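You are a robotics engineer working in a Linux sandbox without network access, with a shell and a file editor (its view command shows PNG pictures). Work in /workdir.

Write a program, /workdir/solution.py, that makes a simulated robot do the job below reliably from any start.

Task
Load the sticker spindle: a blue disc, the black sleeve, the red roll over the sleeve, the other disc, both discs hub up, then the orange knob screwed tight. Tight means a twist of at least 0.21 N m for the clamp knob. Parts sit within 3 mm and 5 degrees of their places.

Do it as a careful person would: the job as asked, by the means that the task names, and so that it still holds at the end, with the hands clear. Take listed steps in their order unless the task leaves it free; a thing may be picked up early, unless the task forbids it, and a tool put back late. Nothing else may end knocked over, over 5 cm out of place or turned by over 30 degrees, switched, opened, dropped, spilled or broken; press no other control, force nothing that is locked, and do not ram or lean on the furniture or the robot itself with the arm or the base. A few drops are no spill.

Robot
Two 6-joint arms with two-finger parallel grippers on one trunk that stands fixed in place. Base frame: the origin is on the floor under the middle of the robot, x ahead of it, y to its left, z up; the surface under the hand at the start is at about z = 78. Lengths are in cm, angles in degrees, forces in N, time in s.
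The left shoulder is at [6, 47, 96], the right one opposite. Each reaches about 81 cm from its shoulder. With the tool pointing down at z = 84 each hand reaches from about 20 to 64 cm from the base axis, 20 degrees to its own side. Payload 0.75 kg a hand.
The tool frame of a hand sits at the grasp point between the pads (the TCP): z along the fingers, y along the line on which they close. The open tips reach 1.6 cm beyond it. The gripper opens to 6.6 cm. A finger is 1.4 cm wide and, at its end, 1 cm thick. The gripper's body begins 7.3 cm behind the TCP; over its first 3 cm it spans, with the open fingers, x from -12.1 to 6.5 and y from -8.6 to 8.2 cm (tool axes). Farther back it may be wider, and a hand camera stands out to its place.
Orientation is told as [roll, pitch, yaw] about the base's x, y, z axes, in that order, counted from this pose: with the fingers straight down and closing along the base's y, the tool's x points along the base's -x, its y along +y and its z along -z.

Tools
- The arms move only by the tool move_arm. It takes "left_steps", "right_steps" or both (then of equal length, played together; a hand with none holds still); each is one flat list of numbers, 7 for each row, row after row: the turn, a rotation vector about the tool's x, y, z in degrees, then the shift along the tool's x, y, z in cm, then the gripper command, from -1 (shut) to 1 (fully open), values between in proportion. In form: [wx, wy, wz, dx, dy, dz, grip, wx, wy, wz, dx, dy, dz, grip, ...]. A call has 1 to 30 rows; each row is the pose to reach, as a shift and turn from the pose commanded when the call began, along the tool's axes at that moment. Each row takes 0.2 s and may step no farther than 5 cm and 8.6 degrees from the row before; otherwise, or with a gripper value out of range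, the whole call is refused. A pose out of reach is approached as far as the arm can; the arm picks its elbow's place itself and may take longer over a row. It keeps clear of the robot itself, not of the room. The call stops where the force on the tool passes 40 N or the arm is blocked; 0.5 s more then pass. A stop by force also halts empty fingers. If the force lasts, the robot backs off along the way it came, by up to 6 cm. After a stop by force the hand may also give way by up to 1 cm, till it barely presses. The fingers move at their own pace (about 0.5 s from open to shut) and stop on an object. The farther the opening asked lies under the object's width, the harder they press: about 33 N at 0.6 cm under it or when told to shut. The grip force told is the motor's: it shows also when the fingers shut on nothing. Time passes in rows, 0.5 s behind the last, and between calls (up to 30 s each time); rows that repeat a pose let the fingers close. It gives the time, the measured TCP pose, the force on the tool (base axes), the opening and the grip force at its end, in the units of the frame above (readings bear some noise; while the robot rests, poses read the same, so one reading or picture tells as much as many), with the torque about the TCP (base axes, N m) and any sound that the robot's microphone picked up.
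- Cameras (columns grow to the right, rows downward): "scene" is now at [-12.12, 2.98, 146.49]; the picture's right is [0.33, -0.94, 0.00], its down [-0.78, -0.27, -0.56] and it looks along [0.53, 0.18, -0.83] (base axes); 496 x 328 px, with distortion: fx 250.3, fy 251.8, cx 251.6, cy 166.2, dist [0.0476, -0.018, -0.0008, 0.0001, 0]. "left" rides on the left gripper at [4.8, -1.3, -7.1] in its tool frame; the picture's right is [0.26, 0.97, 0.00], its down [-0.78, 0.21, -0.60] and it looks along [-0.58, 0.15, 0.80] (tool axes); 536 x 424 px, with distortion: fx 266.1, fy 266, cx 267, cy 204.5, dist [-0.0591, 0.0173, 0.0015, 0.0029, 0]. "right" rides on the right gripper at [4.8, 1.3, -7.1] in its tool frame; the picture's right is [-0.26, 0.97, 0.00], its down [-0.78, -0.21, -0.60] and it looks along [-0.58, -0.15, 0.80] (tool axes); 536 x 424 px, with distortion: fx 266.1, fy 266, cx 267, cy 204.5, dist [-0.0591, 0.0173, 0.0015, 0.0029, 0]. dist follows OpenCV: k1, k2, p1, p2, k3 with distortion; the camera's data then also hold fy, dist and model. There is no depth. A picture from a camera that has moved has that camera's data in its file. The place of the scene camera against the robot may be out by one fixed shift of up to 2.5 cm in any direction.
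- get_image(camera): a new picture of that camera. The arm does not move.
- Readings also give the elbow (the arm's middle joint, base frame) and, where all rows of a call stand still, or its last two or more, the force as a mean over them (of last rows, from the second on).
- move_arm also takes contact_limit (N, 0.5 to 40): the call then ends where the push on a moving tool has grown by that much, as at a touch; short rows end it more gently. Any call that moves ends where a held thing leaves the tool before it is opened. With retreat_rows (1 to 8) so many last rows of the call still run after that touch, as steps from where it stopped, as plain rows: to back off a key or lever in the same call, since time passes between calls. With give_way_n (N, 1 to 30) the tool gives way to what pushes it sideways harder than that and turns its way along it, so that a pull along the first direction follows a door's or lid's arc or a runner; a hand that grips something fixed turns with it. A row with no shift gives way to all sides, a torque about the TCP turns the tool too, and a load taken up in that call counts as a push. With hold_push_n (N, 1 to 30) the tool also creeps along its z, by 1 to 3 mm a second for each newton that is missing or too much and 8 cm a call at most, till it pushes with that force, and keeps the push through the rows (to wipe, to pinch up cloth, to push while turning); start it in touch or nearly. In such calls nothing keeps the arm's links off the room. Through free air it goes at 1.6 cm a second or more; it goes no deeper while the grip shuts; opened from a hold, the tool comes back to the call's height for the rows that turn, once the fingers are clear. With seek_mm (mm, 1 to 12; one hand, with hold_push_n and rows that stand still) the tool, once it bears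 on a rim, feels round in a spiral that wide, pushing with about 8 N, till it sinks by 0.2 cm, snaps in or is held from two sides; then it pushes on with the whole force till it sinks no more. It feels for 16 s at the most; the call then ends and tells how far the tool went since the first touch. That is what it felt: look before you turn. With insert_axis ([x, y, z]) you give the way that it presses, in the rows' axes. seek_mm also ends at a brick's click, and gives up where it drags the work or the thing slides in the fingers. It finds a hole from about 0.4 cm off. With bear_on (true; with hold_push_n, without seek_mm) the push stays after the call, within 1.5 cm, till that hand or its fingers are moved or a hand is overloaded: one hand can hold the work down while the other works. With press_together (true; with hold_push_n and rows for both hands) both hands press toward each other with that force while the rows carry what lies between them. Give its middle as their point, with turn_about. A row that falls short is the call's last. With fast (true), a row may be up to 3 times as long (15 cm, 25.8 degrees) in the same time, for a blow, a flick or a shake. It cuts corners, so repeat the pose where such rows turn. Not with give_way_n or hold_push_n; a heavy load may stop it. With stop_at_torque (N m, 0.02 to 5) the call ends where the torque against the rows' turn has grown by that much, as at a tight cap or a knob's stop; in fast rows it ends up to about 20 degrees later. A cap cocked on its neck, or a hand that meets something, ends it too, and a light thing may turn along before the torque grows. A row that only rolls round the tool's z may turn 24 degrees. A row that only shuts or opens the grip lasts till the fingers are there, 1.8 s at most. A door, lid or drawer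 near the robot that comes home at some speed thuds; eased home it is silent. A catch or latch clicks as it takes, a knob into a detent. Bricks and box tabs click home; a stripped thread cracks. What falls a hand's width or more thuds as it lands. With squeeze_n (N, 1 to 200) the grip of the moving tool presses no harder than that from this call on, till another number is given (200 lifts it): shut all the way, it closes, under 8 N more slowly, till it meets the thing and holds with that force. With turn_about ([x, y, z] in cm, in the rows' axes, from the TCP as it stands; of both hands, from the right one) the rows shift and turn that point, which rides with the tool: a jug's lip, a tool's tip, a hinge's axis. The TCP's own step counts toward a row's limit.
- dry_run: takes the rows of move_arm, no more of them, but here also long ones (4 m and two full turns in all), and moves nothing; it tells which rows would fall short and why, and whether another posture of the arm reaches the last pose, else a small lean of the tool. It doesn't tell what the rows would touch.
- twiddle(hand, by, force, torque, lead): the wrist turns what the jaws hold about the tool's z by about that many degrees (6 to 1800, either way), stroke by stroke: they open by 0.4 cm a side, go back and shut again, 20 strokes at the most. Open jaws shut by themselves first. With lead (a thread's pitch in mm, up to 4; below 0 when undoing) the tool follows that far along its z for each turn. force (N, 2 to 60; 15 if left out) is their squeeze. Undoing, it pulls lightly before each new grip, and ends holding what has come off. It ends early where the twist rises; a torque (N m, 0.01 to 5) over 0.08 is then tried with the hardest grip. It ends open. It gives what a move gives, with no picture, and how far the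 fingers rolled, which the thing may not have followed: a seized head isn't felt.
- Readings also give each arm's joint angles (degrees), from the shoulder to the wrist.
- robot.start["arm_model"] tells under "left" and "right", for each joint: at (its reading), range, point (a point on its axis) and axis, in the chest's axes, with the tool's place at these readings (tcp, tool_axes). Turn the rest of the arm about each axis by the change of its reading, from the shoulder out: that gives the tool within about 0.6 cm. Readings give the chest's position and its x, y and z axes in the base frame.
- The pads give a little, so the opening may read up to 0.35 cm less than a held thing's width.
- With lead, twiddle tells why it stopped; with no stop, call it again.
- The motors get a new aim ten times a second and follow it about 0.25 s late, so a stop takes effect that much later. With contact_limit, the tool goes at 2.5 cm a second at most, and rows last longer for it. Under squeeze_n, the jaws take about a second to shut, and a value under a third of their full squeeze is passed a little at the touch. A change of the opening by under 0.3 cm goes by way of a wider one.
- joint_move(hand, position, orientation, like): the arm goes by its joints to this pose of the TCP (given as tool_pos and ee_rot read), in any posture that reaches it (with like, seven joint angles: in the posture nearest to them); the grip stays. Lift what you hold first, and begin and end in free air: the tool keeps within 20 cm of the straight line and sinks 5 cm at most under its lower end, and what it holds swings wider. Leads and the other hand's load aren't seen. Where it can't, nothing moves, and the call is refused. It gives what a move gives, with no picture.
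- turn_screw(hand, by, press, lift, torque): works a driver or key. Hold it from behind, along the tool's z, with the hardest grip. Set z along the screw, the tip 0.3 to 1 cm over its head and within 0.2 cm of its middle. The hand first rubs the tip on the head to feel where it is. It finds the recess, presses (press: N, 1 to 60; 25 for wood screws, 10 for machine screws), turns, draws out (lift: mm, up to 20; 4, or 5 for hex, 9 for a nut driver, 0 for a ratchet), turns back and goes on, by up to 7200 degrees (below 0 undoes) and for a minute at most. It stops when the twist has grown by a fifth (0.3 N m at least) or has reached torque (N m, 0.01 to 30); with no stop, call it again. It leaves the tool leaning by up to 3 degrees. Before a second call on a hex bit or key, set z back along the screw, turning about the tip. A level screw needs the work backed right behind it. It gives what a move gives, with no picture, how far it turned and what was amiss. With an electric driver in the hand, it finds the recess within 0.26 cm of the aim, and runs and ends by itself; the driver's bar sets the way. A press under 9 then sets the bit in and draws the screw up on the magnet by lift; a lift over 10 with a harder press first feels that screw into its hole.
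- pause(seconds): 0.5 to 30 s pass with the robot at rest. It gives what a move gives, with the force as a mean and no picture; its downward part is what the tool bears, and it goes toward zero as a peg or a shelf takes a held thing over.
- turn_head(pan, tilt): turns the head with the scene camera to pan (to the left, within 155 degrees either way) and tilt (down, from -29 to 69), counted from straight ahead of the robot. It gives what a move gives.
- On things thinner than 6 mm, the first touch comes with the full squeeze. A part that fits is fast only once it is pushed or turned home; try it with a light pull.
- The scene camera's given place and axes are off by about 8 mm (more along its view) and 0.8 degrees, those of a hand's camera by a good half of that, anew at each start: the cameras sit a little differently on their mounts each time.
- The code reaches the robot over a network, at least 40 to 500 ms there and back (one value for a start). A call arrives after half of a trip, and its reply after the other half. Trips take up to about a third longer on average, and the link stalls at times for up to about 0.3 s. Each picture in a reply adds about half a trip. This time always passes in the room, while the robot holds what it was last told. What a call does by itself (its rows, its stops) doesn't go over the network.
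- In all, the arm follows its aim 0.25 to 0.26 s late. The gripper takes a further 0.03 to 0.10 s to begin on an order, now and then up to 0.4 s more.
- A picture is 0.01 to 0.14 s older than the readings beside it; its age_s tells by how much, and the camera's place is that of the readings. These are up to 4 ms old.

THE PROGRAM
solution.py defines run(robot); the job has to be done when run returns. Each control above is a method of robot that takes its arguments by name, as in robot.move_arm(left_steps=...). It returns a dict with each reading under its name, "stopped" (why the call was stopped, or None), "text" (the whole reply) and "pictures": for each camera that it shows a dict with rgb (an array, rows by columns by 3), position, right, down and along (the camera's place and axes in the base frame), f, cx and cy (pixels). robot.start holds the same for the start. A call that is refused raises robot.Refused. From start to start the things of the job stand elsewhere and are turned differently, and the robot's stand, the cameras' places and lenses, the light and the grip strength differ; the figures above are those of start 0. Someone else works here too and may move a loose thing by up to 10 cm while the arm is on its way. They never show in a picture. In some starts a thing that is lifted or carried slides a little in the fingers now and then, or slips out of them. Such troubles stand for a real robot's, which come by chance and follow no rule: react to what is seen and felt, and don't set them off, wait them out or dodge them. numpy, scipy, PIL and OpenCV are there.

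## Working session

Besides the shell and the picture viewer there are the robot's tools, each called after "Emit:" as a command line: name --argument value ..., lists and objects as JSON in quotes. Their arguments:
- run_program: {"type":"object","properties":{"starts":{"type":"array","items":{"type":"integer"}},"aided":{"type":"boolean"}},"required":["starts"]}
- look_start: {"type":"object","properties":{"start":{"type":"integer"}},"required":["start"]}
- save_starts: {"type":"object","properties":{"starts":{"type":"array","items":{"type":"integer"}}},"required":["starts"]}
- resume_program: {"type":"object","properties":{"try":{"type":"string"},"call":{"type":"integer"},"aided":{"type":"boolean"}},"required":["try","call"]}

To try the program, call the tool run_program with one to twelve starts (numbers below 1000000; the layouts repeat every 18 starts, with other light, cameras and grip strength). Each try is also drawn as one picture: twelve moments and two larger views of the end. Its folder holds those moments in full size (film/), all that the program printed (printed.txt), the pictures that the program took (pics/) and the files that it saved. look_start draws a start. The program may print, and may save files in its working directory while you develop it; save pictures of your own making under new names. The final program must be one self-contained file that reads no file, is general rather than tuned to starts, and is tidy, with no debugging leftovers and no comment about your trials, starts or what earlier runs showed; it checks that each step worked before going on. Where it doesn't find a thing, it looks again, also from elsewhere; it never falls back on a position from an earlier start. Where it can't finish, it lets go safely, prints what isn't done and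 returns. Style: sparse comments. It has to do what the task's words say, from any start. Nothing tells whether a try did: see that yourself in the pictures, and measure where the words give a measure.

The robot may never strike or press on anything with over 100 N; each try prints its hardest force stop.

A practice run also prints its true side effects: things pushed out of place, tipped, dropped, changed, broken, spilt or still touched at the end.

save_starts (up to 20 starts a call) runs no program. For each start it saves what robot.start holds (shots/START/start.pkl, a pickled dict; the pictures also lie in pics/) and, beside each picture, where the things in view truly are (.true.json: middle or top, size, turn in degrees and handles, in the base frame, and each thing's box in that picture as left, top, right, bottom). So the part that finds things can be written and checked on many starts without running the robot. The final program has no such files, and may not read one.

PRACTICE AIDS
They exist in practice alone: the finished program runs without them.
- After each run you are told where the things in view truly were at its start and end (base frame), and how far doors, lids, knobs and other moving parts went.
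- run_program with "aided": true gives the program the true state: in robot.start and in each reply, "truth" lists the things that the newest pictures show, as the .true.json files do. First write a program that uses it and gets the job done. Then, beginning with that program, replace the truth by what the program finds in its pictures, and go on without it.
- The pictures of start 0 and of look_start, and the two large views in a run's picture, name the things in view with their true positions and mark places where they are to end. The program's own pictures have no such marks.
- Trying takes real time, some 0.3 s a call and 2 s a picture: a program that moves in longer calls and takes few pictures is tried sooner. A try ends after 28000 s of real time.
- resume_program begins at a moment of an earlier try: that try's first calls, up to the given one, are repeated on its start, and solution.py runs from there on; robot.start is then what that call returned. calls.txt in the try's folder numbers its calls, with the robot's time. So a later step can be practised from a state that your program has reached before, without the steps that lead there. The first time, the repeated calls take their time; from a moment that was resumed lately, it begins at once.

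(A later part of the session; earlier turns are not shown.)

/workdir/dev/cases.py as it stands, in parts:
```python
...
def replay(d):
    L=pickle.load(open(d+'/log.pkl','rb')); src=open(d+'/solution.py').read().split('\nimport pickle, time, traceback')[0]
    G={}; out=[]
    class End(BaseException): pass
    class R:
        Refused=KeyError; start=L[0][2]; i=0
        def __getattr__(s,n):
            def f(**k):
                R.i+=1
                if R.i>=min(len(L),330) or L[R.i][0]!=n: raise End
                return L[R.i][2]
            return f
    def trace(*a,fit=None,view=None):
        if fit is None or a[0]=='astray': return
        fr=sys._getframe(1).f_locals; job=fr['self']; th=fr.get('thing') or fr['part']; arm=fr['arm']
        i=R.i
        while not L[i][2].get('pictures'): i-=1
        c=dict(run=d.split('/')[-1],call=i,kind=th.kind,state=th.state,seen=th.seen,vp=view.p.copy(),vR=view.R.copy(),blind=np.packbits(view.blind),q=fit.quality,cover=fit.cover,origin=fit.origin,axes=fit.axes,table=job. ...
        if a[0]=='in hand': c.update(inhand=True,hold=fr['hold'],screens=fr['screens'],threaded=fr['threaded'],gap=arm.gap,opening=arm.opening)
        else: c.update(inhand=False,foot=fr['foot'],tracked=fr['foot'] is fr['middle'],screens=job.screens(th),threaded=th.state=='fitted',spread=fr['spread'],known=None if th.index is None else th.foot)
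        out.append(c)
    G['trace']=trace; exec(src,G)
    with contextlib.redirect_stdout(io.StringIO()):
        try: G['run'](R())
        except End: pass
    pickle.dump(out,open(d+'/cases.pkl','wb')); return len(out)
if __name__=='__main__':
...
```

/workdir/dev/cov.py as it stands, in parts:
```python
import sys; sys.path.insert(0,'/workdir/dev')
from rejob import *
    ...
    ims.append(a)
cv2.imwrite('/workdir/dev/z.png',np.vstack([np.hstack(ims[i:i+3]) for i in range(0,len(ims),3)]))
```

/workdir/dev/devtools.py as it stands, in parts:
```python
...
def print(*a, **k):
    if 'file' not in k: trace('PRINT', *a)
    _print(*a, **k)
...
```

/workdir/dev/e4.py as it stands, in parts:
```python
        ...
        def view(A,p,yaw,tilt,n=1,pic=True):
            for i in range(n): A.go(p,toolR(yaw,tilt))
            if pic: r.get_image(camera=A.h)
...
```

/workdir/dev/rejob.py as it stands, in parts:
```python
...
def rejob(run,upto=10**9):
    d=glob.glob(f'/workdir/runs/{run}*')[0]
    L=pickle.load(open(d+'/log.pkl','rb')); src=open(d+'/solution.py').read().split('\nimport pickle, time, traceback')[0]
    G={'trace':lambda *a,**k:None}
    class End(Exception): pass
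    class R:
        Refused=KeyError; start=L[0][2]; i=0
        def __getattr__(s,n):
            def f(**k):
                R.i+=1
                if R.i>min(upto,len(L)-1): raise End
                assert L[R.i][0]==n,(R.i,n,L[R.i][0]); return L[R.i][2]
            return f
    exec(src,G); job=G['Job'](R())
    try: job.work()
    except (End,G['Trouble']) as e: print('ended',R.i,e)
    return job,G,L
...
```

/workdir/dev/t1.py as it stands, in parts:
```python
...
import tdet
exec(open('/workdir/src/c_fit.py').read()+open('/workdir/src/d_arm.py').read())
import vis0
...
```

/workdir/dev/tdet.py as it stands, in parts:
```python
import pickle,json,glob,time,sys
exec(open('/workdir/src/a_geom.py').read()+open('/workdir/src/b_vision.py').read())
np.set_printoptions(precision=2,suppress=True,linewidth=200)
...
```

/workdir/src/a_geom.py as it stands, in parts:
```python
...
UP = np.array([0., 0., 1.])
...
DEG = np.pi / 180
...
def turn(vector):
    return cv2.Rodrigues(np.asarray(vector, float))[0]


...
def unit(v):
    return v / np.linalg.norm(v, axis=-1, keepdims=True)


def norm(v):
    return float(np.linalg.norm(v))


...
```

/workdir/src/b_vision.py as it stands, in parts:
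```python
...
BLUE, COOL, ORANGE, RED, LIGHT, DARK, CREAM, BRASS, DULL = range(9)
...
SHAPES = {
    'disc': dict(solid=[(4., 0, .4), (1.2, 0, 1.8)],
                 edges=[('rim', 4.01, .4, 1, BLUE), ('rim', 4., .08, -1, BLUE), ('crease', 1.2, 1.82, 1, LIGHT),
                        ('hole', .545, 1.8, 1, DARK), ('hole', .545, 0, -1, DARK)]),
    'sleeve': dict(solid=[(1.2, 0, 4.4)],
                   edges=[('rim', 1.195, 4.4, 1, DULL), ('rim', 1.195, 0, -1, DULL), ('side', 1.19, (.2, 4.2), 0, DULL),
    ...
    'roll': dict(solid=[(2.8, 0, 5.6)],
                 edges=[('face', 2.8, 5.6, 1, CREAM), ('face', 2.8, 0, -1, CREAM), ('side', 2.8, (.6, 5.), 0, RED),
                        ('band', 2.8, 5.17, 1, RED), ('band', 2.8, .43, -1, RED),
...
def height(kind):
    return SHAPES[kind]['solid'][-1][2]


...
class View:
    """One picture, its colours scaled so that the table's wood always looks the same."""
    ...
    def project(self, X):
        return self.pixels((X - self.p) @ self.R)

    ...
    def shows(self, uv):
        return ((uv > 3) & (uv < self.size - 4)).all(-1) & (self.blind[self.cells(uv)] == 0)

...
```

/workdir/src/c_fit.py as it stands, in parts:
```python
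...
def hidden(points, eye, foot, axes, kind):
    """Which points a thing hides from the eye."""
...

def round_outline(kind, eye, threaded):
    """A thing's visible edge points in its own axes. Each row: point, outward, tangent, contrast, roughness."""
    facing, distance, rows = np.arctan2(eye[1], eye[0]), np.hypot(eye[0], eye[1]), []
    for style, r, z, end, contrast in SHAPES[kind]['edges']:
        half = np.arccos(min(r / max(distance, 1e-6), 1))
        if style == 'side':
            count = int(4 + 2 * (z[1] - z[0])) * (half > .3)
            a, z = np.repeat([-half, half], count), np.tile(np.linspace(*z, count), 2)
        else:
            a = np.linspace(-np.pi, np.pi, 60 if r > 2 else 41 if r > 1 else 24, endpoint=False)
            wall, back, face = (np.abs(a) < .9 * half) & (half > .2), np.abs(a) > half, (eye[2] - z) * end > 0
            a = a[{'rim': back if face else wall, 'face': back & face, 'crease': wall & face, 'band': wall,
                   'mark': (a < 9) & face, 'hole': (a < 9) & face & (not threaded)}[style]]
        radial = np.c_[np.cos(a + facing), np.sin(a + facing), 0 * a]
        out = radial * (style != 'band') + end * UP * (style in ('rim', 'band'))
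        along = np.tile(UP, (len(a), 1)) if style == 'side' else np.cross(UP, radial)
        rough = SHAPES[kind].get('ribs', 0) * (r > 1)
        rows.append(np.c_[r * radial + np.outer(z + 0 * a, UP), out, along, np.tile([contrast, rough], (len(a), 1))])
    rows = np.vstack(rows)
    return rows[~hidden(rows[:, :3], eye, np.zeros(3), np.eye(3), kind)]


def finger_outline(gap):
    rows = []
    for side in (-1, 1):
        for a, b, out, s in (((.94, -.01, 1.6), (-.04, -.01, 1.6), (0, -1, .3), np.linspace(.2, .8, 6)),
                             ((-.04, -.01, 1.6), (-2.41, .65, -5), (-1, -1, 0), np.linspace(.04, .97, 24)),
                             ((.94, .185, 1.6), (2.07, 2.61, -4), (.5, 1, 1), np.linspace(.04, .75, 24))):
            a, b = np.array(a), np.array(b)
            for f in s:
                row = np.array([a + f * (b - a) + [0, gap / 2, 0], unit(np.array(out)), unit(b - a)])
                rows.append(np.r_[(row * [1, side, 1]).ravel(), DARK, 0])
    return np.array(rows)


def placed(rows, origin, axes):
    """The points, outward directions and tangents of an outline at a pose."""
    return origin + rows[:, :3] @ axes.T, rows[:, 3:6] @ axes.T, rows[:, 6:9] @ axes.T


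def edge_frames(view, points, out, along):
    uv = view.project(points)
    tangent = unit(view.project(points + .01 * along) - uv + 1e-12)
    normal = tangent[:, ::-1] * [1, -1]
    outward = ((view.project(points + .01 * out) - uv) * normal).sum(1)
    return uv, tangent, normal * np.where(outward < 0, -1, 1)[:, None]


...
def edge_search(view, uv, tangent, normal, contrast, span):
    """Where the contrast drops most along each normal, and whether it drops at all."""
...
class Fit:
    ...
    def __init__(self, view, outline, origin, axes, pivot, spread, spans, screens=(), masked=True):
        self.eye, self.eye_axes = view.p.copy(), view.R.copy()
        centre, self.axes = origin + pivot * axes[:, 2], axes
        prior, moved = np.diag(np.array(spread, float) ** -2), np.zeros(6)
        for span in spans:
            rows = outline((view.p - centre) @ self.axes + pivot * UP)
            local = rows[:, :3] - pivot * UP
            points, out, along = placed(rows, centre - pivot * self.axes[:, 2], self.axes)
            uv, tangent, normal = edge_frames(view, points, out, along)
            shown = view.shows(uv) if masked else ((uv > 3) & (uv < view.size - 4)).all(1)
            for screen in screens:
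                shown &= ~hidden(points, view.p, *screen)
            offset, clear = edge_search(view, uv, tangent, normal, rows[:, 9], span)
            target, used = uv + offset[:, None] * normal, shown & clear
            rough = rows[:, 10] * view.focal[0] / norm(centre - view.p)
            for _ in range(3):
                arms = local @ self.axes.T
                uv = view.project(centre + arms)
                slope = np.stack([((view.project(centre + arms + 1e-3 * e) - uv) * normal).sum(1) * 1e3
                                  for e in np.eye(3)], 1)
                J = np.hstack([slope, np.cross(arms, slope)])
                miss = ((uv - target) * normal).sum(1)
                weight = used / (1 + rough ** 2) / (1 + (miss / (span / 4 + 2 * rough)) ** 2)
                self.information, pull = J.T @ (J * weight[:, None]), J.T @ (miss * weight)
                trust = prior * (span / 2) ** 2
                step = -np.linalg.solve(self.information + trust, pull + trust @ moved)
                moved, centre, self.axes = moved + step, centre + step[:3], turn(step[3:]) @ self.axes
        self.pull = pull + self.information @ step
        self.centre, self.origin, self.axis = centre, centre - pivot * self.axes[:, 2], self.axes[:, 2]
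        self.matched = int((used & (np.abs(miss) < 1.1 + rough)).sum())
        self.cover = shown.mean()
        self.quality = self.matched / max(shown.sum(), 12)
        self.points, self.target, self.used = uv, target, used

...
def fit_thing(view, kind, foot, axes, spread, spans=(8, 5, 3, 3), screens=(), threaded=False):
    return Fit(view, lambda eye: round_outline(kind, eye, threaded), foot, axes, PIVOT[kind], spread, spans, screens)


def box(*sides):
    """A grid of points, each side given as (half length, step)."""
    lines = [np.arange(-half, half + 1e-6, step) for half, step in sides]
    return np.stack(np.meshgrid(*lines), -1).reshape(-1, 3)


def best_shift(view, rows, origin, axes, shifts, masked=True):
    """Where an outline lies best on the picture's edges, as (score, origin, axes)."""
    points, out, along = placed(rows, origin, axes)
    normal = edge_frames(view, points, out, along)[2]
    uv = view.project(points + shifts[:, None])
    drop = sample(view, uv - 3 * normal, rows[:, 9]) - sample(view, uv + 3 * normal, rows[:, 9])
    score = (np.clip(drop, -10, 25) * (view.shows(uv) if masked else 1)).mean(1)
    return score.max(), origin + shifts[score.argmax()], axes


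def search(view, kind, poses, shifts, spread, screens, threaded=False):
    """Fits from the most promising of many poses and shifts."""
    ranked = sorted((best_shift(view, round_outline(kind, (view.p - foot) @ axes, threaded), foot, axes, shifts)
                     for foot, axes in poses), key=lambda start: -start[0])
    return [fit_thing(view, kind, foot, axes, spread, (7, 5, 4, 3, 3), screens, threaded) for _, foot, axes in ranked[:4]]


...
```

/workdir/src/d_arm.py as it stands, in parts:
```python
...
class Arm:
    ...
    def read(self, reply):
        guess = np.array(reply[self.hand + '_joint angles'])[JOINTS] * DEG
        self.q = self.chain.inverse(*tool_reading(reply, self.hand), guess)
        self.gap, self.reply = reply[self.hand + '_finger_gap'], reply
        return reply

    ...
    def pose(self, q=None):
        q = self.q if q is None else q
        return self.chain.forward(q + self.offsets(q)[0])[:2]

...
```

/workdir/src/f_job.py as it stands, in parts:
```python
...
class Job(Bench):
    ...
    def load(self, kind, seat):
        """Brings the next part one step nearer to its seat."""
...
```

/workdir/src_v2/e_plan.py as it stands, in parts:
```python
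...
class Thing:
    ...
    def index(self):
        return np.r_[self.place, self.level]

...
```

```bash
cd /workdir && cat > dev/lib.py <<'EOF'
import pickle,glob,numpy as np,cv2
np.set_printoptions(precision=2,suppress=True,linewidth=200)
G={'trace':lambda *a,**k:None}
exec(''.join(open(f).read() for f in sorted(glob.glob('/workdir/src/[a-f]_*.py'))),G)
globals().update({k:v for k,v in G.items() if not k.startswith('__')})
def cases(run,keep=lambda c:True):
    for d in sorted(glob.glob(f'/workdir/runs/{run}*')):
        C=[c for c in pickle.load(open(d+'/cases.pkl','rb')) if keep(c)]
        if not C: continue
        L=pickle.load(open(d+'/log.pkl','rb'))
        for c in C:
            v=View(list(L[c['call']][2]['pictures'].values())[0]); v.p,v.R=c['vp'],c['vR']
            v.blind=np.unpackbits(c['blind'])[:v.blind.size].reshape(v.blind.shape)
            yield c,v
def tile(view,fit,label,S=400):
    P=fit.points; c=(P.min(0)+P.max(0))/2; h=max((P.max(0)-P.min(0)).max()*.68,20); k=S/2/h
    M=np.array([[k,0,S/2-k*c[0]],[0,k,S/2-k*c[1]]],np.float32)
    im=cv2.warpAffine(np.ascontiguousarray((255*(view.raw[...,::-1]/255.)**.7).astype(np.uint8)),M,(S,S),flags=cv2.INTER_CUBIC)
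    for q,t,u in zip(P,fit.target,fit.used):
        cv2.circle(im,tuple(np.rint(M@[*q,1]).astype(int)),1,(0,255,0) if u and np.linalg.norm(q-t)<1.1 else (255,0,255),-1)
    cv2.putText(im,label,(4,20),0,.5,(0,255,255),1); return im
def sheet(ims,cols=4,name='/workdir/dev/z.png'):
    ims=list(ims)
    while len(ims)%cols: ims.append(ims[0]*0)
    cv2.imwrite(name,np.vstack([np.hstack(ims[i:i+cols]) for i in range(0,len(ims),cols)]))
EOF
cat > dev/s1.py <<'EOF'
import sys; sys.path.insert(0,'/workdir/dev')
from lib import *
rows=[]
for c,v in cases('015',lambda c:c['kind']=='roll' and c['q']>.55 and c['cover']>.4):
    eye=(v.p-c['origin'])@c['axes']; o=round_outline('roll',eye,c['threaded'])
    P,out,al=placed(o,c['origin'],c['axes']); uv,t,n=edge_frames(v,P,out,al); sh=v.shows(uv)
    for s in c['screens']: sh&=~hidden(P,v.p,*s)
    off,clear=edge_search(v,uv,t,n,o[:,9],3); ok=clear&(abs(off)<1.1)
    ray=unit(eye-o[:,:3]); sin=np.hypot(ray[:,0],ray[:,1]); rad=unit(o[:,:3]*[1,1,0]); facing=(ray*rad).sum(1)
    scale=266/np.linalg.norm(eye-o[:,:3],axis=1)
    side=o[:,8]==1; band=(o[:,9]==RED)&~side
    for i in np.where(sh)[0]: rows.append((side[i],band[i],o[i,2],sin[i],facing[i],scale[i],ok[i],o[i,9]))
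R=np.array(rows,float)
def tab(m,x,bins):
    for a,b in zip(bins,bins[1:]):
        k=m&(x>=a)&(x<b); print('  %.2f-%.2f n=%d ok=%.2f'%(a,b,k.sum(),R[k,6].mean() if k.any() else 0))
print('side by px gap to top rim'); tab(R[:,0]==1,((5.6-R[:,2])*R[:,3])**2/5.6*R[:,5],[0,1,2,3,4,6,10,20,99])
print('band low by facing'); tab((R[:,1]==1)&(R[:,2]<1),R[:,4],[0,.05,.1,.15,.2,.3,.4,.6,1])
print('band high by facing'); tab((R[:,1]==1)&(R[:,2]>1),R[:,4],[0,.05,.1,.15,.2,.3,.4,.6,1])
print('face top',R[(R[:,7]==CREAM)&(R[:,2]>1),6].mean(),'mark',R[R[:,7]==DARK,6].mean())
EOF
python dev/s1.py
```

```text
side by px gap to top rim
  0.00-1.00 n=1092 ok=0.01
  1.00-2.00 n=720 ok=0.10
  2.00-3.00 n=435 ok=0.44
  3.00-4.00 n=302 ok=0.59
  4.00-6.00 n=480 ok=0.55
  6.00-10.00 n=894 ok=0.68
  10.00-20.00 n=922 ok=0.62
  20.00-99.00 n=483 ok=0.65
band low by facing
  0.00-0.05 n=260 ok=0.67
  0.05-0.10 n=740 ok=0.74
  0.10-0.15 n=1054 ok=0.88
  0.15-0.20 n=805 ok=0.91
  0.20-0.30 n=542 ok=0.95
  0.30-0.40 n=577 ok=0.96
  0.40-0.60 n=774 ok=0.97
  0.60-1.00 n=231 ok=0.99
band high by facing
  0.00-0.05 n=96 ok=0.95
  0.05-0.10 n=386 ok=0.98
  0.10-0.15 n=572 ok=0.96
  0.15-0.20 n=638 ok=0.95
  0.20-0.30 n=981 ok=0.97
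  0.30-0.40 n=526 ok=0.99
  0.40-0.60 n=775 ok=0.96
  0.60-1.00 n=688 ok=0.96
face top 0.9790730517396328 mark 0.9076847772883015
```

```bash
cd /workdir && python - <<'EOF'
p='src/c_fit.py'; s=open(p).read()
a=s.index('def round_outline('); b=s.index('def finger_outline(')
s=s[:a]+'''def round_outline(kind, eye, threaded):
    """A thing's visible edge points in its own axes: rows of point, outward, stride, contrast and roughness."""
    facing, distance, rows = np.arctan2(eye[1], eye[0]), np.hypot(eye[0], eye[1]), []
    for style, r, z, end, contrast in SHAPES[kind]['edges']:
        half = np.arccos(min(r / max(distance, 1e-6), 1))
        if style in ('side', 'wall'):
            z, stride = np.linspace(*z, int(4 + 2 * (z[1] - z[0])), retstep=True)
            past_face = (np.clip(eye[2], 0, height(kind)) - z) * distance / norm(eye - height(kind) / 2 * UP)
            z = z[(half > .3) & ((style == 'side') | (past_face ** 2 > .02 * r * norm(eye)))]
            a, z = np.repeat([-half, half], len(z)), np.tile(z, 2)
        else:
            a, stride = np.linspace(-np.pi, np.pi, 60 if r > 2 else 41 if r > 1 else 24, endpoint=False, retstep=True)
            front, back, face = (np.abs(a) < .9 * half) & (half > .2), np.abs(a) > half, (eye[2] - z) * end > 0
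            a = a[{'rim': back if face else front, 'face': back & face, 'crease': front & face, 'band': front,
                   'mark': (a < 9) & face, 'hole': (a < 9) & face & (not threaded)}[style]]
        radial = np.c_[np.cos(a + facing), np.sin(a + facing), 0 * a]
        out = radial * (style != 'band') + end * UP * (style in ('rim', 'band'))
        along = stride * (r * np.cross(UP, radial) if end else UP + 0 * radial)
        rough = SHAPES[kind].get('ribs', 0) * (r > 1)
        rows.append(np.c_[r * radial + np.outer(z + 0 * a, UP), out, along, np.tile([contrast, rough], (len(a), 1))])
    rows = np.vstack(rows)
    return rows[~hidden(rows[:, :3], eye, np.zeros(3), np.eye(3), kind)]


'''+s[b:]
s=s.replace('''    """The points, outward directions and tangents of an outline at a pose."""''','''    """The points, outward directions and strides of an outline at a pose."""''')
s=s.replace('''    uv = view.project(points)
    tangent = unit(view.project(points + .01 * along) - uv + 1e-12)
    normal = tangent[:, ::-1] * [1, -1]
    outward = ((view.project(points + .01 * out) - uv) * normal).sum(1)
    return uv, tangent, normal * np.where(outward < 0, -1, 1)[:, None]
''','''    """Pixels, tangents and normals of edge points, and their worth, which is less where they crowd."""
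    uv = view.project(points)
    stride = (view.project(points + .01 * along) - uv) * 100 + 1e-12
    normal = unit(stride)[:, ::-1] * [1, -1]
    outward = ((view.project(points + .01 * out) - uv) * normal).sum(1)
    worth = np.minimum(np.linalg.norm(stride, axis=1) / 3, 1)
    return uv, unit(stride), normal * np.where(outward < 0, -1, 1)[:, None], worth
''')
s=s.replace('uv, tangent, normal = edge_frames(view, points, out, along)','uv, tangent, normal, worth = edge_frames(view, points, out, along)')
s=s.replace('weight = used / (1 + rough ** 2)','weight = used * worth / (1 + rough ** 2)')
s=s.replace('''        self.matched = int((used & (np.abs(miss) < 1.1 + rough)).sum())
        self.cover = shown.mean()
        self.quality = self.matched / max(shown.sum(), 12)
''','''        self.matched = worth[used & (np.abs(miss) < 1.1 + rough)].sum()
        self.cover = worth[shown].sum() / worth.sum()
        self.quality = self.matched / max(worth[shown].sum(), 12)
''')
s=s.replace('''    normal = edge_frames(view, points, out, along)[2]
''','''    _, _, normal, worth = edge_frames(view, points, out, along)
''')
s=s.replace('''    score = (np.clip(drop, -10, 25) * (view.shows(uv) if masked else 1)).mean(1)
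''','''    score = (np.clip(drop, -10, 25) * (view.shows(uv) if masked else 1)) @ worth / worth.sum()
''')
open(p,'w').write(s)
p='src/b_vision.py'; s=open(p).read()
s=s.replace("('side', 2.8, (.6, 5.), 0, RED)","('wall', 2.8, (.6, 5.), 0, RED)")
open(p,'w').write(s)
EOF
cat > dev/s2.py <<'EOF'
import sys; sys.path.insert(0,'/workdir/dev')
from lib import *
from collections import defaultdict
S=defaultdict(list); odd=[]
for c,v in cases('015',lambda c:not c['inhand'] and c['looks']>1 and c['cover']>.4):
    f=fit_thing(v,c['kind'],c['foot'],np.eye(3),c['spread'],screens=c['screens'],threaded=c['threaded'])
    if f.cover<.45: continue
    true=c['known'] is not None and norm((f.origin-c['known'])[:2])<(1.5 if c['state']=='lost' else .6)
    S[c['kind'],c['state']=='fitted',true].append((f.quality,c['q']))
    if (true and f.quality<.72) or (not true and f.quality>.55): odd.append((true,f.quality,tile(v,f,'%s:%d %s %s %.2f'%(c['run'][-2:],c['call'],c['kind'],true,f.quality),260)))
for k in sorted(S): a=np.array(S[k]); print(k,len(a),'new',np.percentile(a[:,0],[0,2,10,50,90,100]),'old',np.percentile(a[:,1],[0,2,10,50,90,100]))
odd.sort(key=lambda o:o[:2]); print(len(odd)); sheet([o[2] for o in odd[::max(1,len(odd)//30)]][:30],6)
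EOF
python dev/s2.py
```

```text
('disc', False, False) 4 new [0.09 0.1  0.11 0.19 0.77 1.  ] old [0.08 0.09 0.11 0.18 0.76 1.  ]
('disc', False, True) 167 new [0.   0.97 0.99 1.   1.   1.  ] old [0.   0.97 0.99 1.   1.   1.  ]
('disc', True, False) 1 new [0.91 0.91 0.91 0.91 0.91 0.91] old [0.9 0.9 0.9 0.9 0.9 0.9]
('disc', True, True) 172 new [0.72 0.76 0.81 0.91 1.   1.  ] old [0.69 0.71 0.74 0.88 1.   1.  ]
('knob', False, False) 3 new [0.07 0.1  0.23 0.87 0.97 1.  ] old [0.09 0.12 0.24 0.84 0.97 1.  ]
('knob', False, True) 179 new [0.   0.87 0.91 0.98 1.   1.  ] old [0.   0.84 0.9  0.99 1.   1.  ]
('knob', True, True) 23 new [1. 1. 1. 1. 1. 1.] old [1. 1. 1. 1. 1. 1.]
('roll', False, False) 50 new [0.1  0.1  0.12 0.22 0.89 0.96] old [0.07 0.09 0.12 0.23 0.83 0.91]
('roll', False, True) 101 new [0.03 0.09 0.75 0.9  0.96 1.  ] old [0.03 0.08 0.63 0.83 0.92 0.96]
('roll', True, True) 11 new [0.86 0.88 0.96 0.97 0.98 0.98] old [0.78 0.79 0.84 0.87 0.92 0.95]
('sleeve', False, False) 15 new [0.1  0.1  0.11 0.2  0.99 1.  ] old [0.11 0.12 0.13 0.24 1.   1.  ]
('sleeve', False, True) 77 new [0.07 0.71 0.89 1.   1.   1.  ] old [0.07 0.71 0.87 1.   1.   1.  ]
('sleeve', True, True) 71 new [0.88 0.91 0.94 1.   1.   1.  ] old [0.91 0.92 0.95 0.98 1.   1.  ]
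('spindle', False, False) 3 new [0.43 0.44 0.51 0.82 0.96 1.  ] old [0.45 0.46 0.52 0.81 0.96 1.  ]
('spindle', False, True) 81 new [0.54 0.65 0.7  0.89 0.99 1.  ] old [0.54 0.65 0.7  0.89 0.99 1.  ]
46
```

View /workdir/dev/z.png

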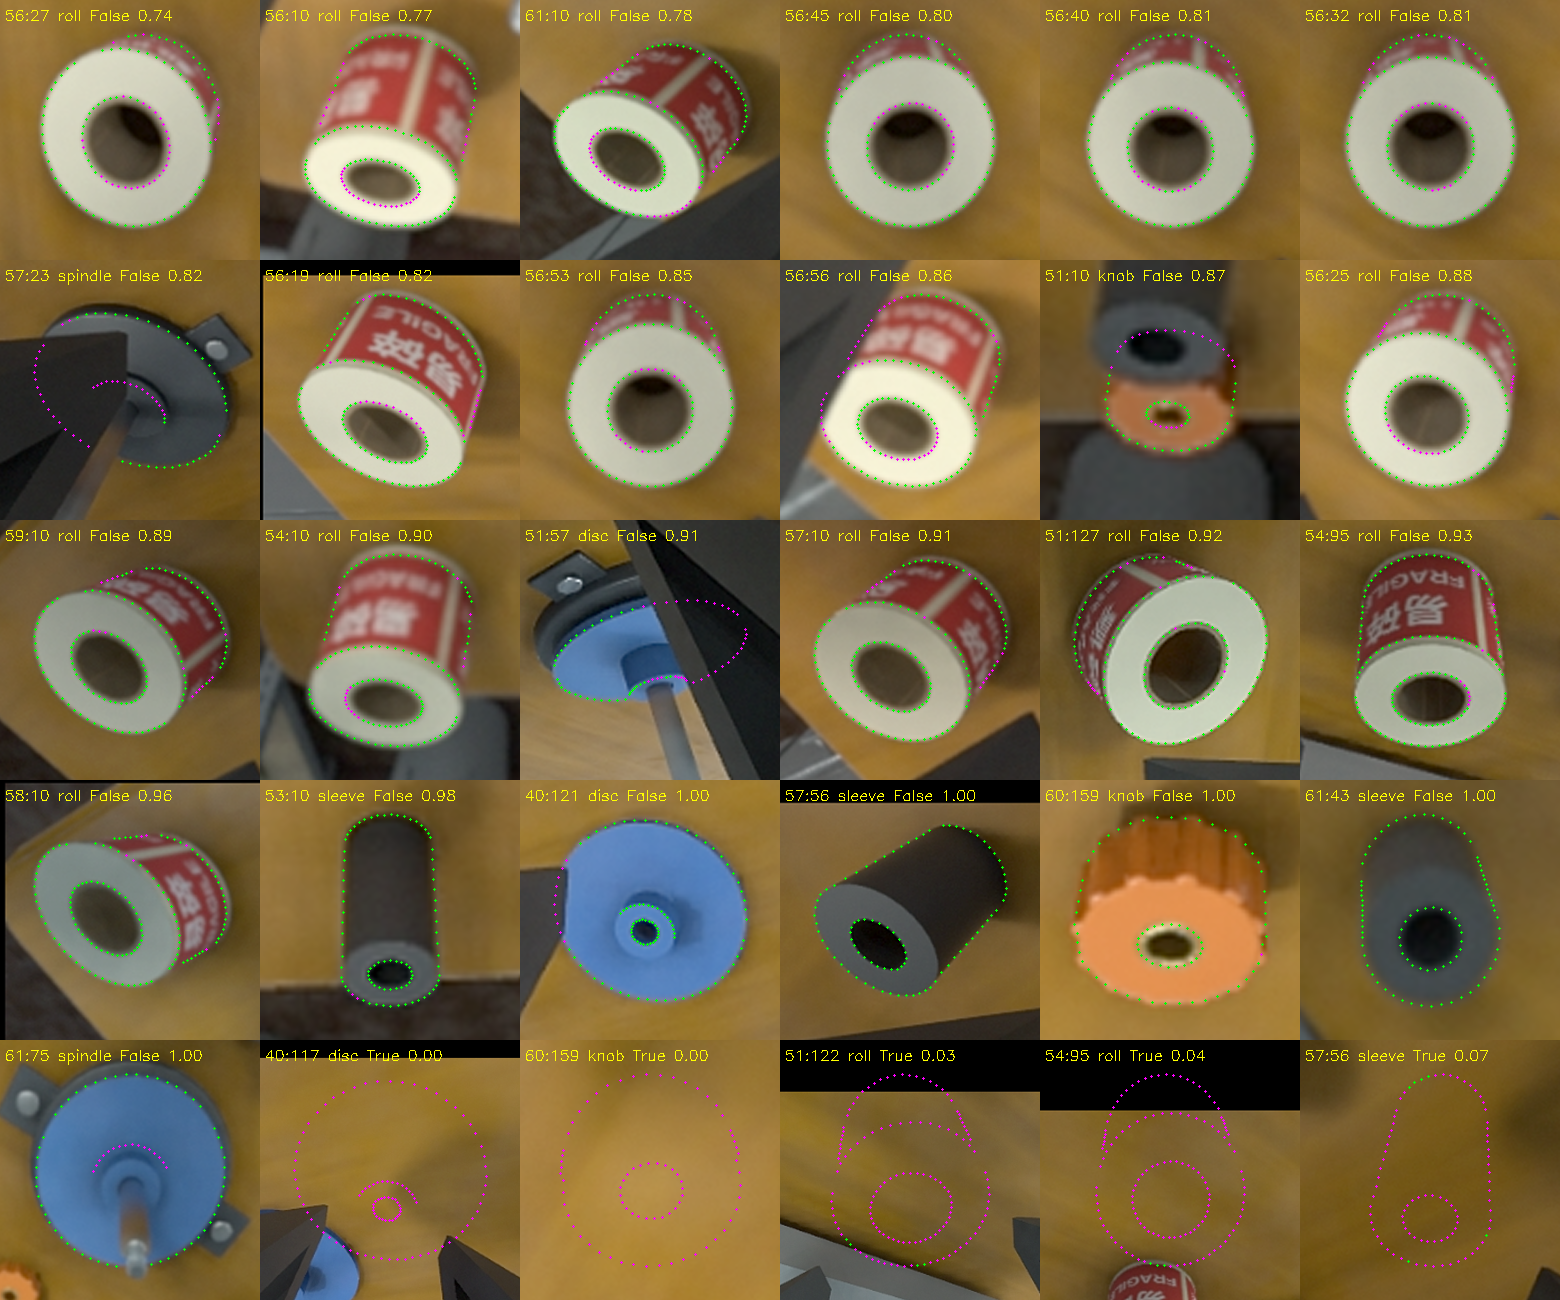

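```bash
cd /workdir && cat > dev/s3.py <<'EOF'
import sys,time; sys.path.insert(0,'/workdir/dev')
from lib import *
from collections import defaultdict
S=defaultdict(list); odd=[]; spread=(.3,.1,.3,.03,.06,.01)
for c,v in cases('015',lambda c:c['inhand']):
    hold=c['hold']; f=fit_thing(v,c['kind'],*hold,spread,(7,4,3,3),c['screens'],c['threaded'])
    S[c['kind'],c['threaded']].append((f.quality,f.matched,f.cover))
    tilt=lambda g:np.cross(hold[1][:,2],g.axis)[1]/DEG
    if f.quality<.85 or abs(tilt(f))>3:
        swings=[turn([0,t*DEG,0]) for t in range(-30,31,5)]; t0=time.time()
        fs=search(v,c['kind'],[(UP+s@(hold[0]-UP),s@hold[1]) for s in swings],box((1.5,.1),(0,1),(2,.1)),spread,c['screens'],c['threaded'])
        g=max(fs,key=lambda f:f.quality*f.matched)
        print(c['run'][-2:],c['call'],c['kind'],'local q %.2f m %.0f t %.1f'%(f.quality,f.matched,tilt(f)),f.origin-hold[0],'| search q %.2f m %.0f t %.1f'%(g.quality,g.matched,tilt(g)),g.origin-hold[0],'%.1fs'%(time.time()-t0))
        if f.quality<.8 or abs(tilt(f))>3: odd.append(tile(v,f,'%s:%d %.2f'%(c['run'][-2:],c['call'],f.quality),300))
for k in sorted(S): a=np.array(S[k]); print(k,len(a),'q',np.percentile(a[:,0],[0,5,50]),'m',np.percentile(a[:,1],[0,5,50]),'cover',np.percentile(a[:,2],[0,5,50]))
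sheet(odd[:20],5)
EOF
python dev/s3.py
```

```text
40 41 disc local q 0.81 m 38 t -0.5 [-0.01  0.    0.  ] | search q 0.81 m 38 t -0.5 [-0.01  0.    0.  ] 1.0s
40 145 disc local q 0.80 m 39 t -0.2 [-0. -0.  0.] | search q 0.82 m 40 t -0.2 [-0.01 -0.    0.  ] 1.0s
48 44 disc local q 0.77 m 34 t -0.4 [-0.01 -0.    0.  ] | search q 0.78 m 36 t -1.6 [-0.03  0.01 -0.  ] 1.0s
48 46 disc local q 0.78 m 35 t 1.2 [ 0.03 -0.01  0.01] | search q 0.77 m 34 t -1.5 [-0.03  0.   -0.04] 1.0s
48 148 disc local q 0.81 m 38 t -0.3 [-0.    0.01  0.02] | search q 0.81 m 38 t -0.3 [-0.    0.01  0.03] 1.0s
48 150 disc local q 0.78 m 36 t -0.4 [-0.01 -0.   -0.  ] | search q 0.78 m 36 t -0.4 [-0.01 -0.    0.  ] 1.2s
48 152 disc local q 0.77 m 34 t -0.3 [-0. -0.  0.] | search q 0.77 m 34 t -0.4 [-0. -0.  0.] 1.1s
51 45 disc local q 0.76 m 35 t 1.1 [ 0.03  0.   -0.01] | search q 0.78 m 36 t 1.1 [ 0.03  0.   -0.01] 1.2s
51 47 disc local q 0.78 m 36 t -0.1 [ 0.  0. -0.] | search q 0.78 m 36 t -0.1 [ 0.  0. -0.] 1.2s
51 117 roll local q 0.05 m 6 t 1.1 [ 0.13 -0.04 -0.14] | search q 0.09 m 10 t 5.7 [ 1.27  0.09 -1.81] 2.0s
51 181 disc local q 0.85 m 62 t 0.1 [ 0.   -0.    0.01] | search q 0.85 m 64 t -0.3 [ 0. -0. -0.] 0.8s
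51 187 disc local q 0.82 m 60 t 0.0 [-0.    0.    0.01] | search q 0.84 m 61 t -0.4 [-0.01  0.    0.  ] 0.9s
51 189 disc local q 0.71 m 35 t -0.0 [0.   0.   0.01] | search q 0.72 m 36 t 0.1 [ 0.   -0.    0.01] 0.6s
51 191 disc local q 0.72 m 36 t 0.3 [-0.03 -0.    0.  ] | search q 0.76 m 38 t 0.6 [-0.03 -0.01 -0.  ] 0.7s
51 193 disc local q 0.74 m 37 t -0.1 [-0.  0.  0.] | search q 0.74 m 37 t -0.1 [-0.  0.  0.] 0.7s
51 195 disc local q 0.74 m 37 t -0.0 [-0.  0.  0.] | search q 0.74 m 37 t -0.0 [-0.  0. -0.] 0.7s
53 41 disc local q 0.85 m 61 t -0.1 [-0.  0. -0.] | search q 0.85 m 61 t -0.1 [-0.  0. -0.] 0.9s
53 45 disc local q 0.81 m 35 t -0.2 [-0.   -0.   -0.01] | search q 0.81 m 35 t -0.3 [-0.   -0.   -0.01] 0.7s
53 47 disc local q 0.77 m 33 t -0.2 [ 0.  0. -0.] | search q 0.76 m 34 t -9.1 [-0.01  0.02 -0.13] 0.7s
53 69 sleeve local q 0.75 m 42 t -0.4 [-0.01  0.   -0.  ] | search q 0.75 m 42 t -0.2 [-0.01  0.    0.01] 0.9s
53 72 sleeve local q 0.73 m 41 t -0.4 [-0.02  0.    0.  ] | search q 0.73 m 41 t -0.3 [-0.02  0.01  0.02] 0.8s
53 74 sleeve local q 0.62 m 20 t -0.2 [-0.01  0.    0.  ] | search q 0.55 m 18 t -4.2 [-0.19  0.06  0.55] 0.6s
53 96 roll local q 0.85 m 96 t 0.1 [ 0.03 -0.02  0.04] | search q 0.85 m 96 t 0.1 [ 0.03 -0.02  0.04] 1.2s
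53 134 disc local q 0.81 m 59 t 0.2 [-0. -0.  0.] | search q 0.81 m 59 t 0.2 [-0.   -0.    0.01] 0.8s
53 140 disc local q 0.82 m 60 t 0.2 [ 0. -0. -0.] | search q 0.82 m 60 t 0.2 [ 0. -0.  0.] 0.8s
53 142 disc local q 0.78 m 38 t 0.1 [ 0.   -0.    0.01] | search q 0.83 m 39 t 0.3 [-0.   -0.    0.01] 0.7s
53 144 disc local q 0.73 m 36 t 0.0 [0.01 0.   0.  ] | search q 0.73 m 36 t 0.1 [0.01 0.   0.  ] 0.7s
53 146 disc local q 0.73 m 36 t 0.2 [-0. -0. -0.] | search q 0.73 m 36 t 0.1 [-0. -0. -0.] 0.8s
54 44 disc local q 0.83 m 38 t 0.0 [-0.01 -0.   -0.01] | search q 0.83 m 38 t -0.0 [-0.01 -0.   -0.01] 0.7s
54 46 disc local q 0.83 m 38 t -0.0 [ 0.  0. -0.] | search q 0.78 m 36 t -0.1 [0. 0. 0.] 0.7s
54 63 sleeve local q 0.81 m 41 t 0.0 [-0.04  0.    0.02] | search q 0.81 m 42 t -0.5 [-0.03  0.   -0.01] 0.9s
54 65 sleeve local q 0.73 m 37 t 0.1 [ 0.01  0.   -0.  ] | search q 0.74 m 39 t 0.7 [ 0.   -0.    0.03] 0.8s
54 92 roll local q 0.10 m 14 t -2.2 [-0.32  0.09  0.17] | search q 0.30 m 39 t 7.4 [-0.8   0.03 -2.04] 1.8s
54 127 roll local q 0.98 m 108 t 3.1 [ 0.23  0.02 -0.1 ] | search q 0.98 m 108 t 3.1 [ 0.23  0.02 -0.1 ] 1.7s
54 164 disc local q 0.78 m 38 t -0.2 [0.   0.   0.01] | search q 0.78 m 39 t -0.0 [0. 0. 0.] 1.0s
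54 166 disc local q 0.76 m 37 t -0.3 [-0. -0. -0.] | search q 0.76 m 38 t -0.1 [-0.   -0.   -0.01] 0.9s
54 168 disc local q 0.75 m 36 t 0.0 [-0.02 -0.    0.01] | search q 0.76 m 38 t -0.0 [-0.01 -0.    0.01] 0.7s
55 48 disc local q 0.81 m 39 t 0.7 [ 0.02 -0.   -0.01] | search q 0.81 m 39 t 0.7 [ 0.02 -0.   -0.  ] 0.7s
55 50 disc local q 0.81 m 39 t 0.8 [ 0.01 -0.   -0.01] | search q 0.81 m 39 t 0.8 [ 0.01 -0.   -0.01] 0.7s
55 141 disc local q 0.82 m 40 t -0.4 [-0.01  0.    0.01] | search q 0.82 m 40 t -0.4 [-0.01  0.    0.01] 0.7s
55 143 disc local q 0.81 m 39 t -0.3 [-0. -0.  0.] | search q 0.81 m 39 t -0.3 [-0. -0. -0.] 0.7s
55 145 disc local q 0.81 m 39 t 0.1 [ 0.01 -0.   -0.  ] | search q 0.81 m 39 t 0.1 [ 0.01  0.   -0.  ] 0.6s
56 80 disc local q 0.78 m 38 t -0.4 [-0.    0.   -0.01] | search q 0.78 m 38 t -0.4 [-0.  0. -0.] 0.6s
56 82 disc local q 0.74 m 37 t -0.4 [-0. -0. -0.] | search q 0.76 m 38 t -0.6 [-0.01 -0.    0.01] 0.6s
56 103 sleeve local q 0.77 m 46 t 0.2 [-0.01 -0.    0.04] | search q 0.77 m 46 t 0.2 [-0.01 -0.    0.04] 0.9s
56 105 sleeve local q 0.73 m 44 t 0.2 [ 0.01 -0.01 -0.  ] | search q 0.73 m 44 t -0.2 [ 0.02 -0.01 -0.04] 0.7s
56 107 sleeve local q 0.67 m 24 t 0.3 [ 0.03 -0.01 -0.02] | search q 0.43 m 15 t -25.5 [-0.7   0.04  2.1 ] 0.6s
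56 165 disc local q 0.85 m 62 t -0.0 [-0.01 -0.    0.01] | search q 0.86 m 63 t 0.0 [-0.01 -0.    0.02] 0.8s
56 170 disc local q 0.80 m 39 t -0.6 [-0.   -0.    0.01] | search q 0.80 m 41 t -0.7 [-0.    0.    0.02] 0.7s
56 172 disc local q 0.65 m 32 t 0.2 [-0.01 -0.   -0.01] | search q 0.67 m 32 t 0.1 [-0.01 -0.   -0.  ] 0.6s
56 174 disc local q 0.66 m 31 t 0.9 [-0.03 -0.01 -0.02] | search q 0.66 m 31 t 1.4 [-0.03  0.   -0.05] 0.7s
57 38 disc local q 0.90 m 66 t -3.9 [-0.11 -0.    0.06] | search q 0.90 m 66 t -3.9 [-0.11 -0.    0.06] 0.9s
57 42 disc local q 0.82 m 40 t -0.1 [-0.  0.  0.] | search q 0.83 m 43 t -0.2 [-0.    0.    0.01] 0.7s
57 44 disc local q 0.78 m 35 t 0.4 [-0.01  0.   -0.02] | search q 0.78 m 35 t 0.7 [-0.01  0.   -0.03] 0.7s
57 46 disc local q 0.76 m 34 t 0.3 [ 0.01  0.   -0.  ] | search q 0.76 m 34 t 0.1 [0.01 0.   0.  ] 0.7s
57 70 sleeve local q 0.75 m 47 t -0.4 [-0.02  0.    0.02] | search q 0.75 m 47 t -0.4 [-0.02  0.    0.01] 0.8s
57 73 sleeve local q 0.73 m 46 t -0.2 [-0.01 -0.    0.01] | search q 0.73 m 46 t -0.3 [-0.01 -0.    0.01] 0.9s
57 76 sleeve local q 0.83 m 52 t -0.2 [-0.01 -0.    0.01] | search q 0.83 m 52 t -0.2 [-0.01 -0.    0.01] 1.3s
57 80 sleeve local q 0.75 m 30 t 0.8 [ 0.09 -0.01 -0.03] | search q 0.66 m 29 t 10.9 [ 0.16 -0.01  0.14] 1.0s
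57 118 roll local q 0.35 m 40 t -0.6 [-0.06  0.02  0.19] | search q 0.93 m 106 t -1.5 [-0.12  0.    0.5 ] 1.4s
57 164 disc local q 0.80 m 39 t -0.4 [-0.01 -0.    0.01] | search q 0.80 m 39 t -0.4 [-0.01 -0.    0.01] 0.7s
57 166 disc local q 0.78 m 38 t -0.3 [-0.  0.  0.] | search q 0.78 m 38 t -0.3 [-0.  0.  0.] 0.7s
58 45 disc local q 0.79 m 38 t -0.5 [-0. -0. -0.] | search q 0.79 m 38 t -0.5 [-0.  0. -0.] 0.6s
58 47 disc local q 0.73 m 35 t -0.5 [-0.01 -0.   -0.  ] | search q 0.76 m 34 t -2.2 [-0.03  0.01 -0.01] 0.6s
59 46 disc local q 0.80 m 33 t 0.1 [ 0.    0.   -0.02] | search q 0.68 m 30 t -28.5 [0.82 0.02 0.12] 0.6s
59 48 disc local q 0.80 m 33 t 0.1 [ 0. -0.  0.] | search q 0.78 m 32 t 0.2 [ 0.   -0.    0.01] 0.6s
59 66 sleeve local q 0.82 m 45 t -0.1 [-0.01 -0.01  0.01] | search q 0.82 m 45 t -0.1 [-0.01 -0.01  0.01] 0.7s
60 50 disc local q 0.83 m 40 t -0.4 [-0.    0.01 -0.  ] | search q 0.83 m 40 t -0.4 [-0.    0.01 -0.  ] 0.7s
60 65 sleeve local q 0.68 m 57 t -0.3 [0.09 0.1  0.04] | search q 0.71 m 60 t -0.8 [0.09 0.1  0.02] 0.7s
60 68 sleeve local q 0.40 m 26 t 2.4 [ 0.32 -0.05 -0.18] | search q 0.66 m 45 t -0.2 [0.22 0.02 0.22] 0.7s
60 71 sleeve local q 0.72 m 49 t 0.2 [-0.    0.02  0.01] | search q 0.72 m 49 t -0.0 [-0.    0.02  0.01] 0.7s
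60 74 sleeve local q 0.67 m 45 t 0.4 [0.   0.01 0.02] | search q 0.67 m 45 t 0.5 [-0.    0.01  0.03] 0.7s
60 78 sleeve local q 0.69 m 47 t 0.5 [0.02 0.01 0.  ] | search q 0.69 m 48 t 0.0 [ 0.02  0.   -0.02] 0.7s
60 80 sleeve local q 0.52 m 24 t -0.0 [ 0.03 -0.   -0.04] | search q 0.46 m 24 t -28.3 [-0.25  0.03  0.37] 0.6s
60 144 disc local q 0.84 m 58 t -0.2 [-0.  0.  0.] | search q 0.84 m 58 t -0.2 [-0.  0.  0.] 0.8s
60 146 disc local q 0.70 m 31 t -0.2 [0.   0.   0.01] | search q 0.73 m 32 t -0.3 [-0.    0.    0.01] 0.7s
60 148 disc local q 0.73 m 32 t -0.2 [-0.01  0.   -0.  ] | search q 0.72 m 34 t -0.5 [-0.  0. -0.] 0.7s
60 150 disc local q 0.71 m 32 t -0.2 [-0.01  0.   -0.  ] | search q 0.71 m 32 t -0.4 [-0.01  0.    0.  ] 0.8s
61 64 disc local q 0.85 m 60 t -0.4 [-0.   -0.01  0.  ] | search q 0.85 m 60 t -0.4 [-0.   -0.01  0.  ] 0.9s
61 66 disc local q 0.83 m 39 t -0.3 [-0.01 -0.    0.01] | search q 0.85 m 40 t -0.4 [-0.01 -0.01  0.01] 0.7s
61 68 disc local q 0.77 m 34 t 0.2 [-0.01  0.   -0.03] | search q 0.80 m 36 t -0.2 [-0.02  0.   -0.02] 0.7s
61 70 disc local q 0.80 m 35 t 0.1 [ 0.01 -0.   -0.02] | search q 0.80 m 36 t -0.3 [ 0.   -0.   -0.01] 0.8s
61 83 sleeve local q 0.84 m 73 t -0.6 [ 0.01 -0.04  0.04] | search q 0.84 m 73 t -0.7 [ 0.01 -0.04  0.03] 0.7s
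61 117 roll local q 0.84 m 96 t -0.1 [-0.01 -0.05 -0.  ] | search q 0.59 m 65 t -3.8 [-0.42 -0.05  0.1 ] 1.0s
('disc', False) 118 q [0.81 0.85 0.93] m [58.   60.   67.67] cover [0.7  0.7  0.74]
('disc', True) 71 q [0.65 0.71 0.8 ] m [31. 32. 38.] cover [0.55 0.58 0.64]
('knob', False) 55 q [0.94 0.98 1.  ] m [51.   52.98 55.77] cover [0.72 0.74 0.78]
('knob', True) 13 q [0.96 0.97 1.  ] m [52.94 53.35 55.5 ] cover [0.74 0.74 0.78]
('roll', False) 58 q [0.05 0.85 0.91] m [  6.   95.7 106. ] cover [0.83 0.83 0.84]
('roll', True) 61 q [0.35 0.87 0.93] m [ 39.81  92.84 101.54] cover [0.75 0.76 0.84]
('sleeve', False) 60 q [0.4  0.68 0.96] m [26.   41.43 54.97] cover [0.6  0.6  0.69]
('sleeve', True) 48 q [0.52 0.7  1.  ] m [20. 24. 30.] cover [0.38 0.4  0.49]
```

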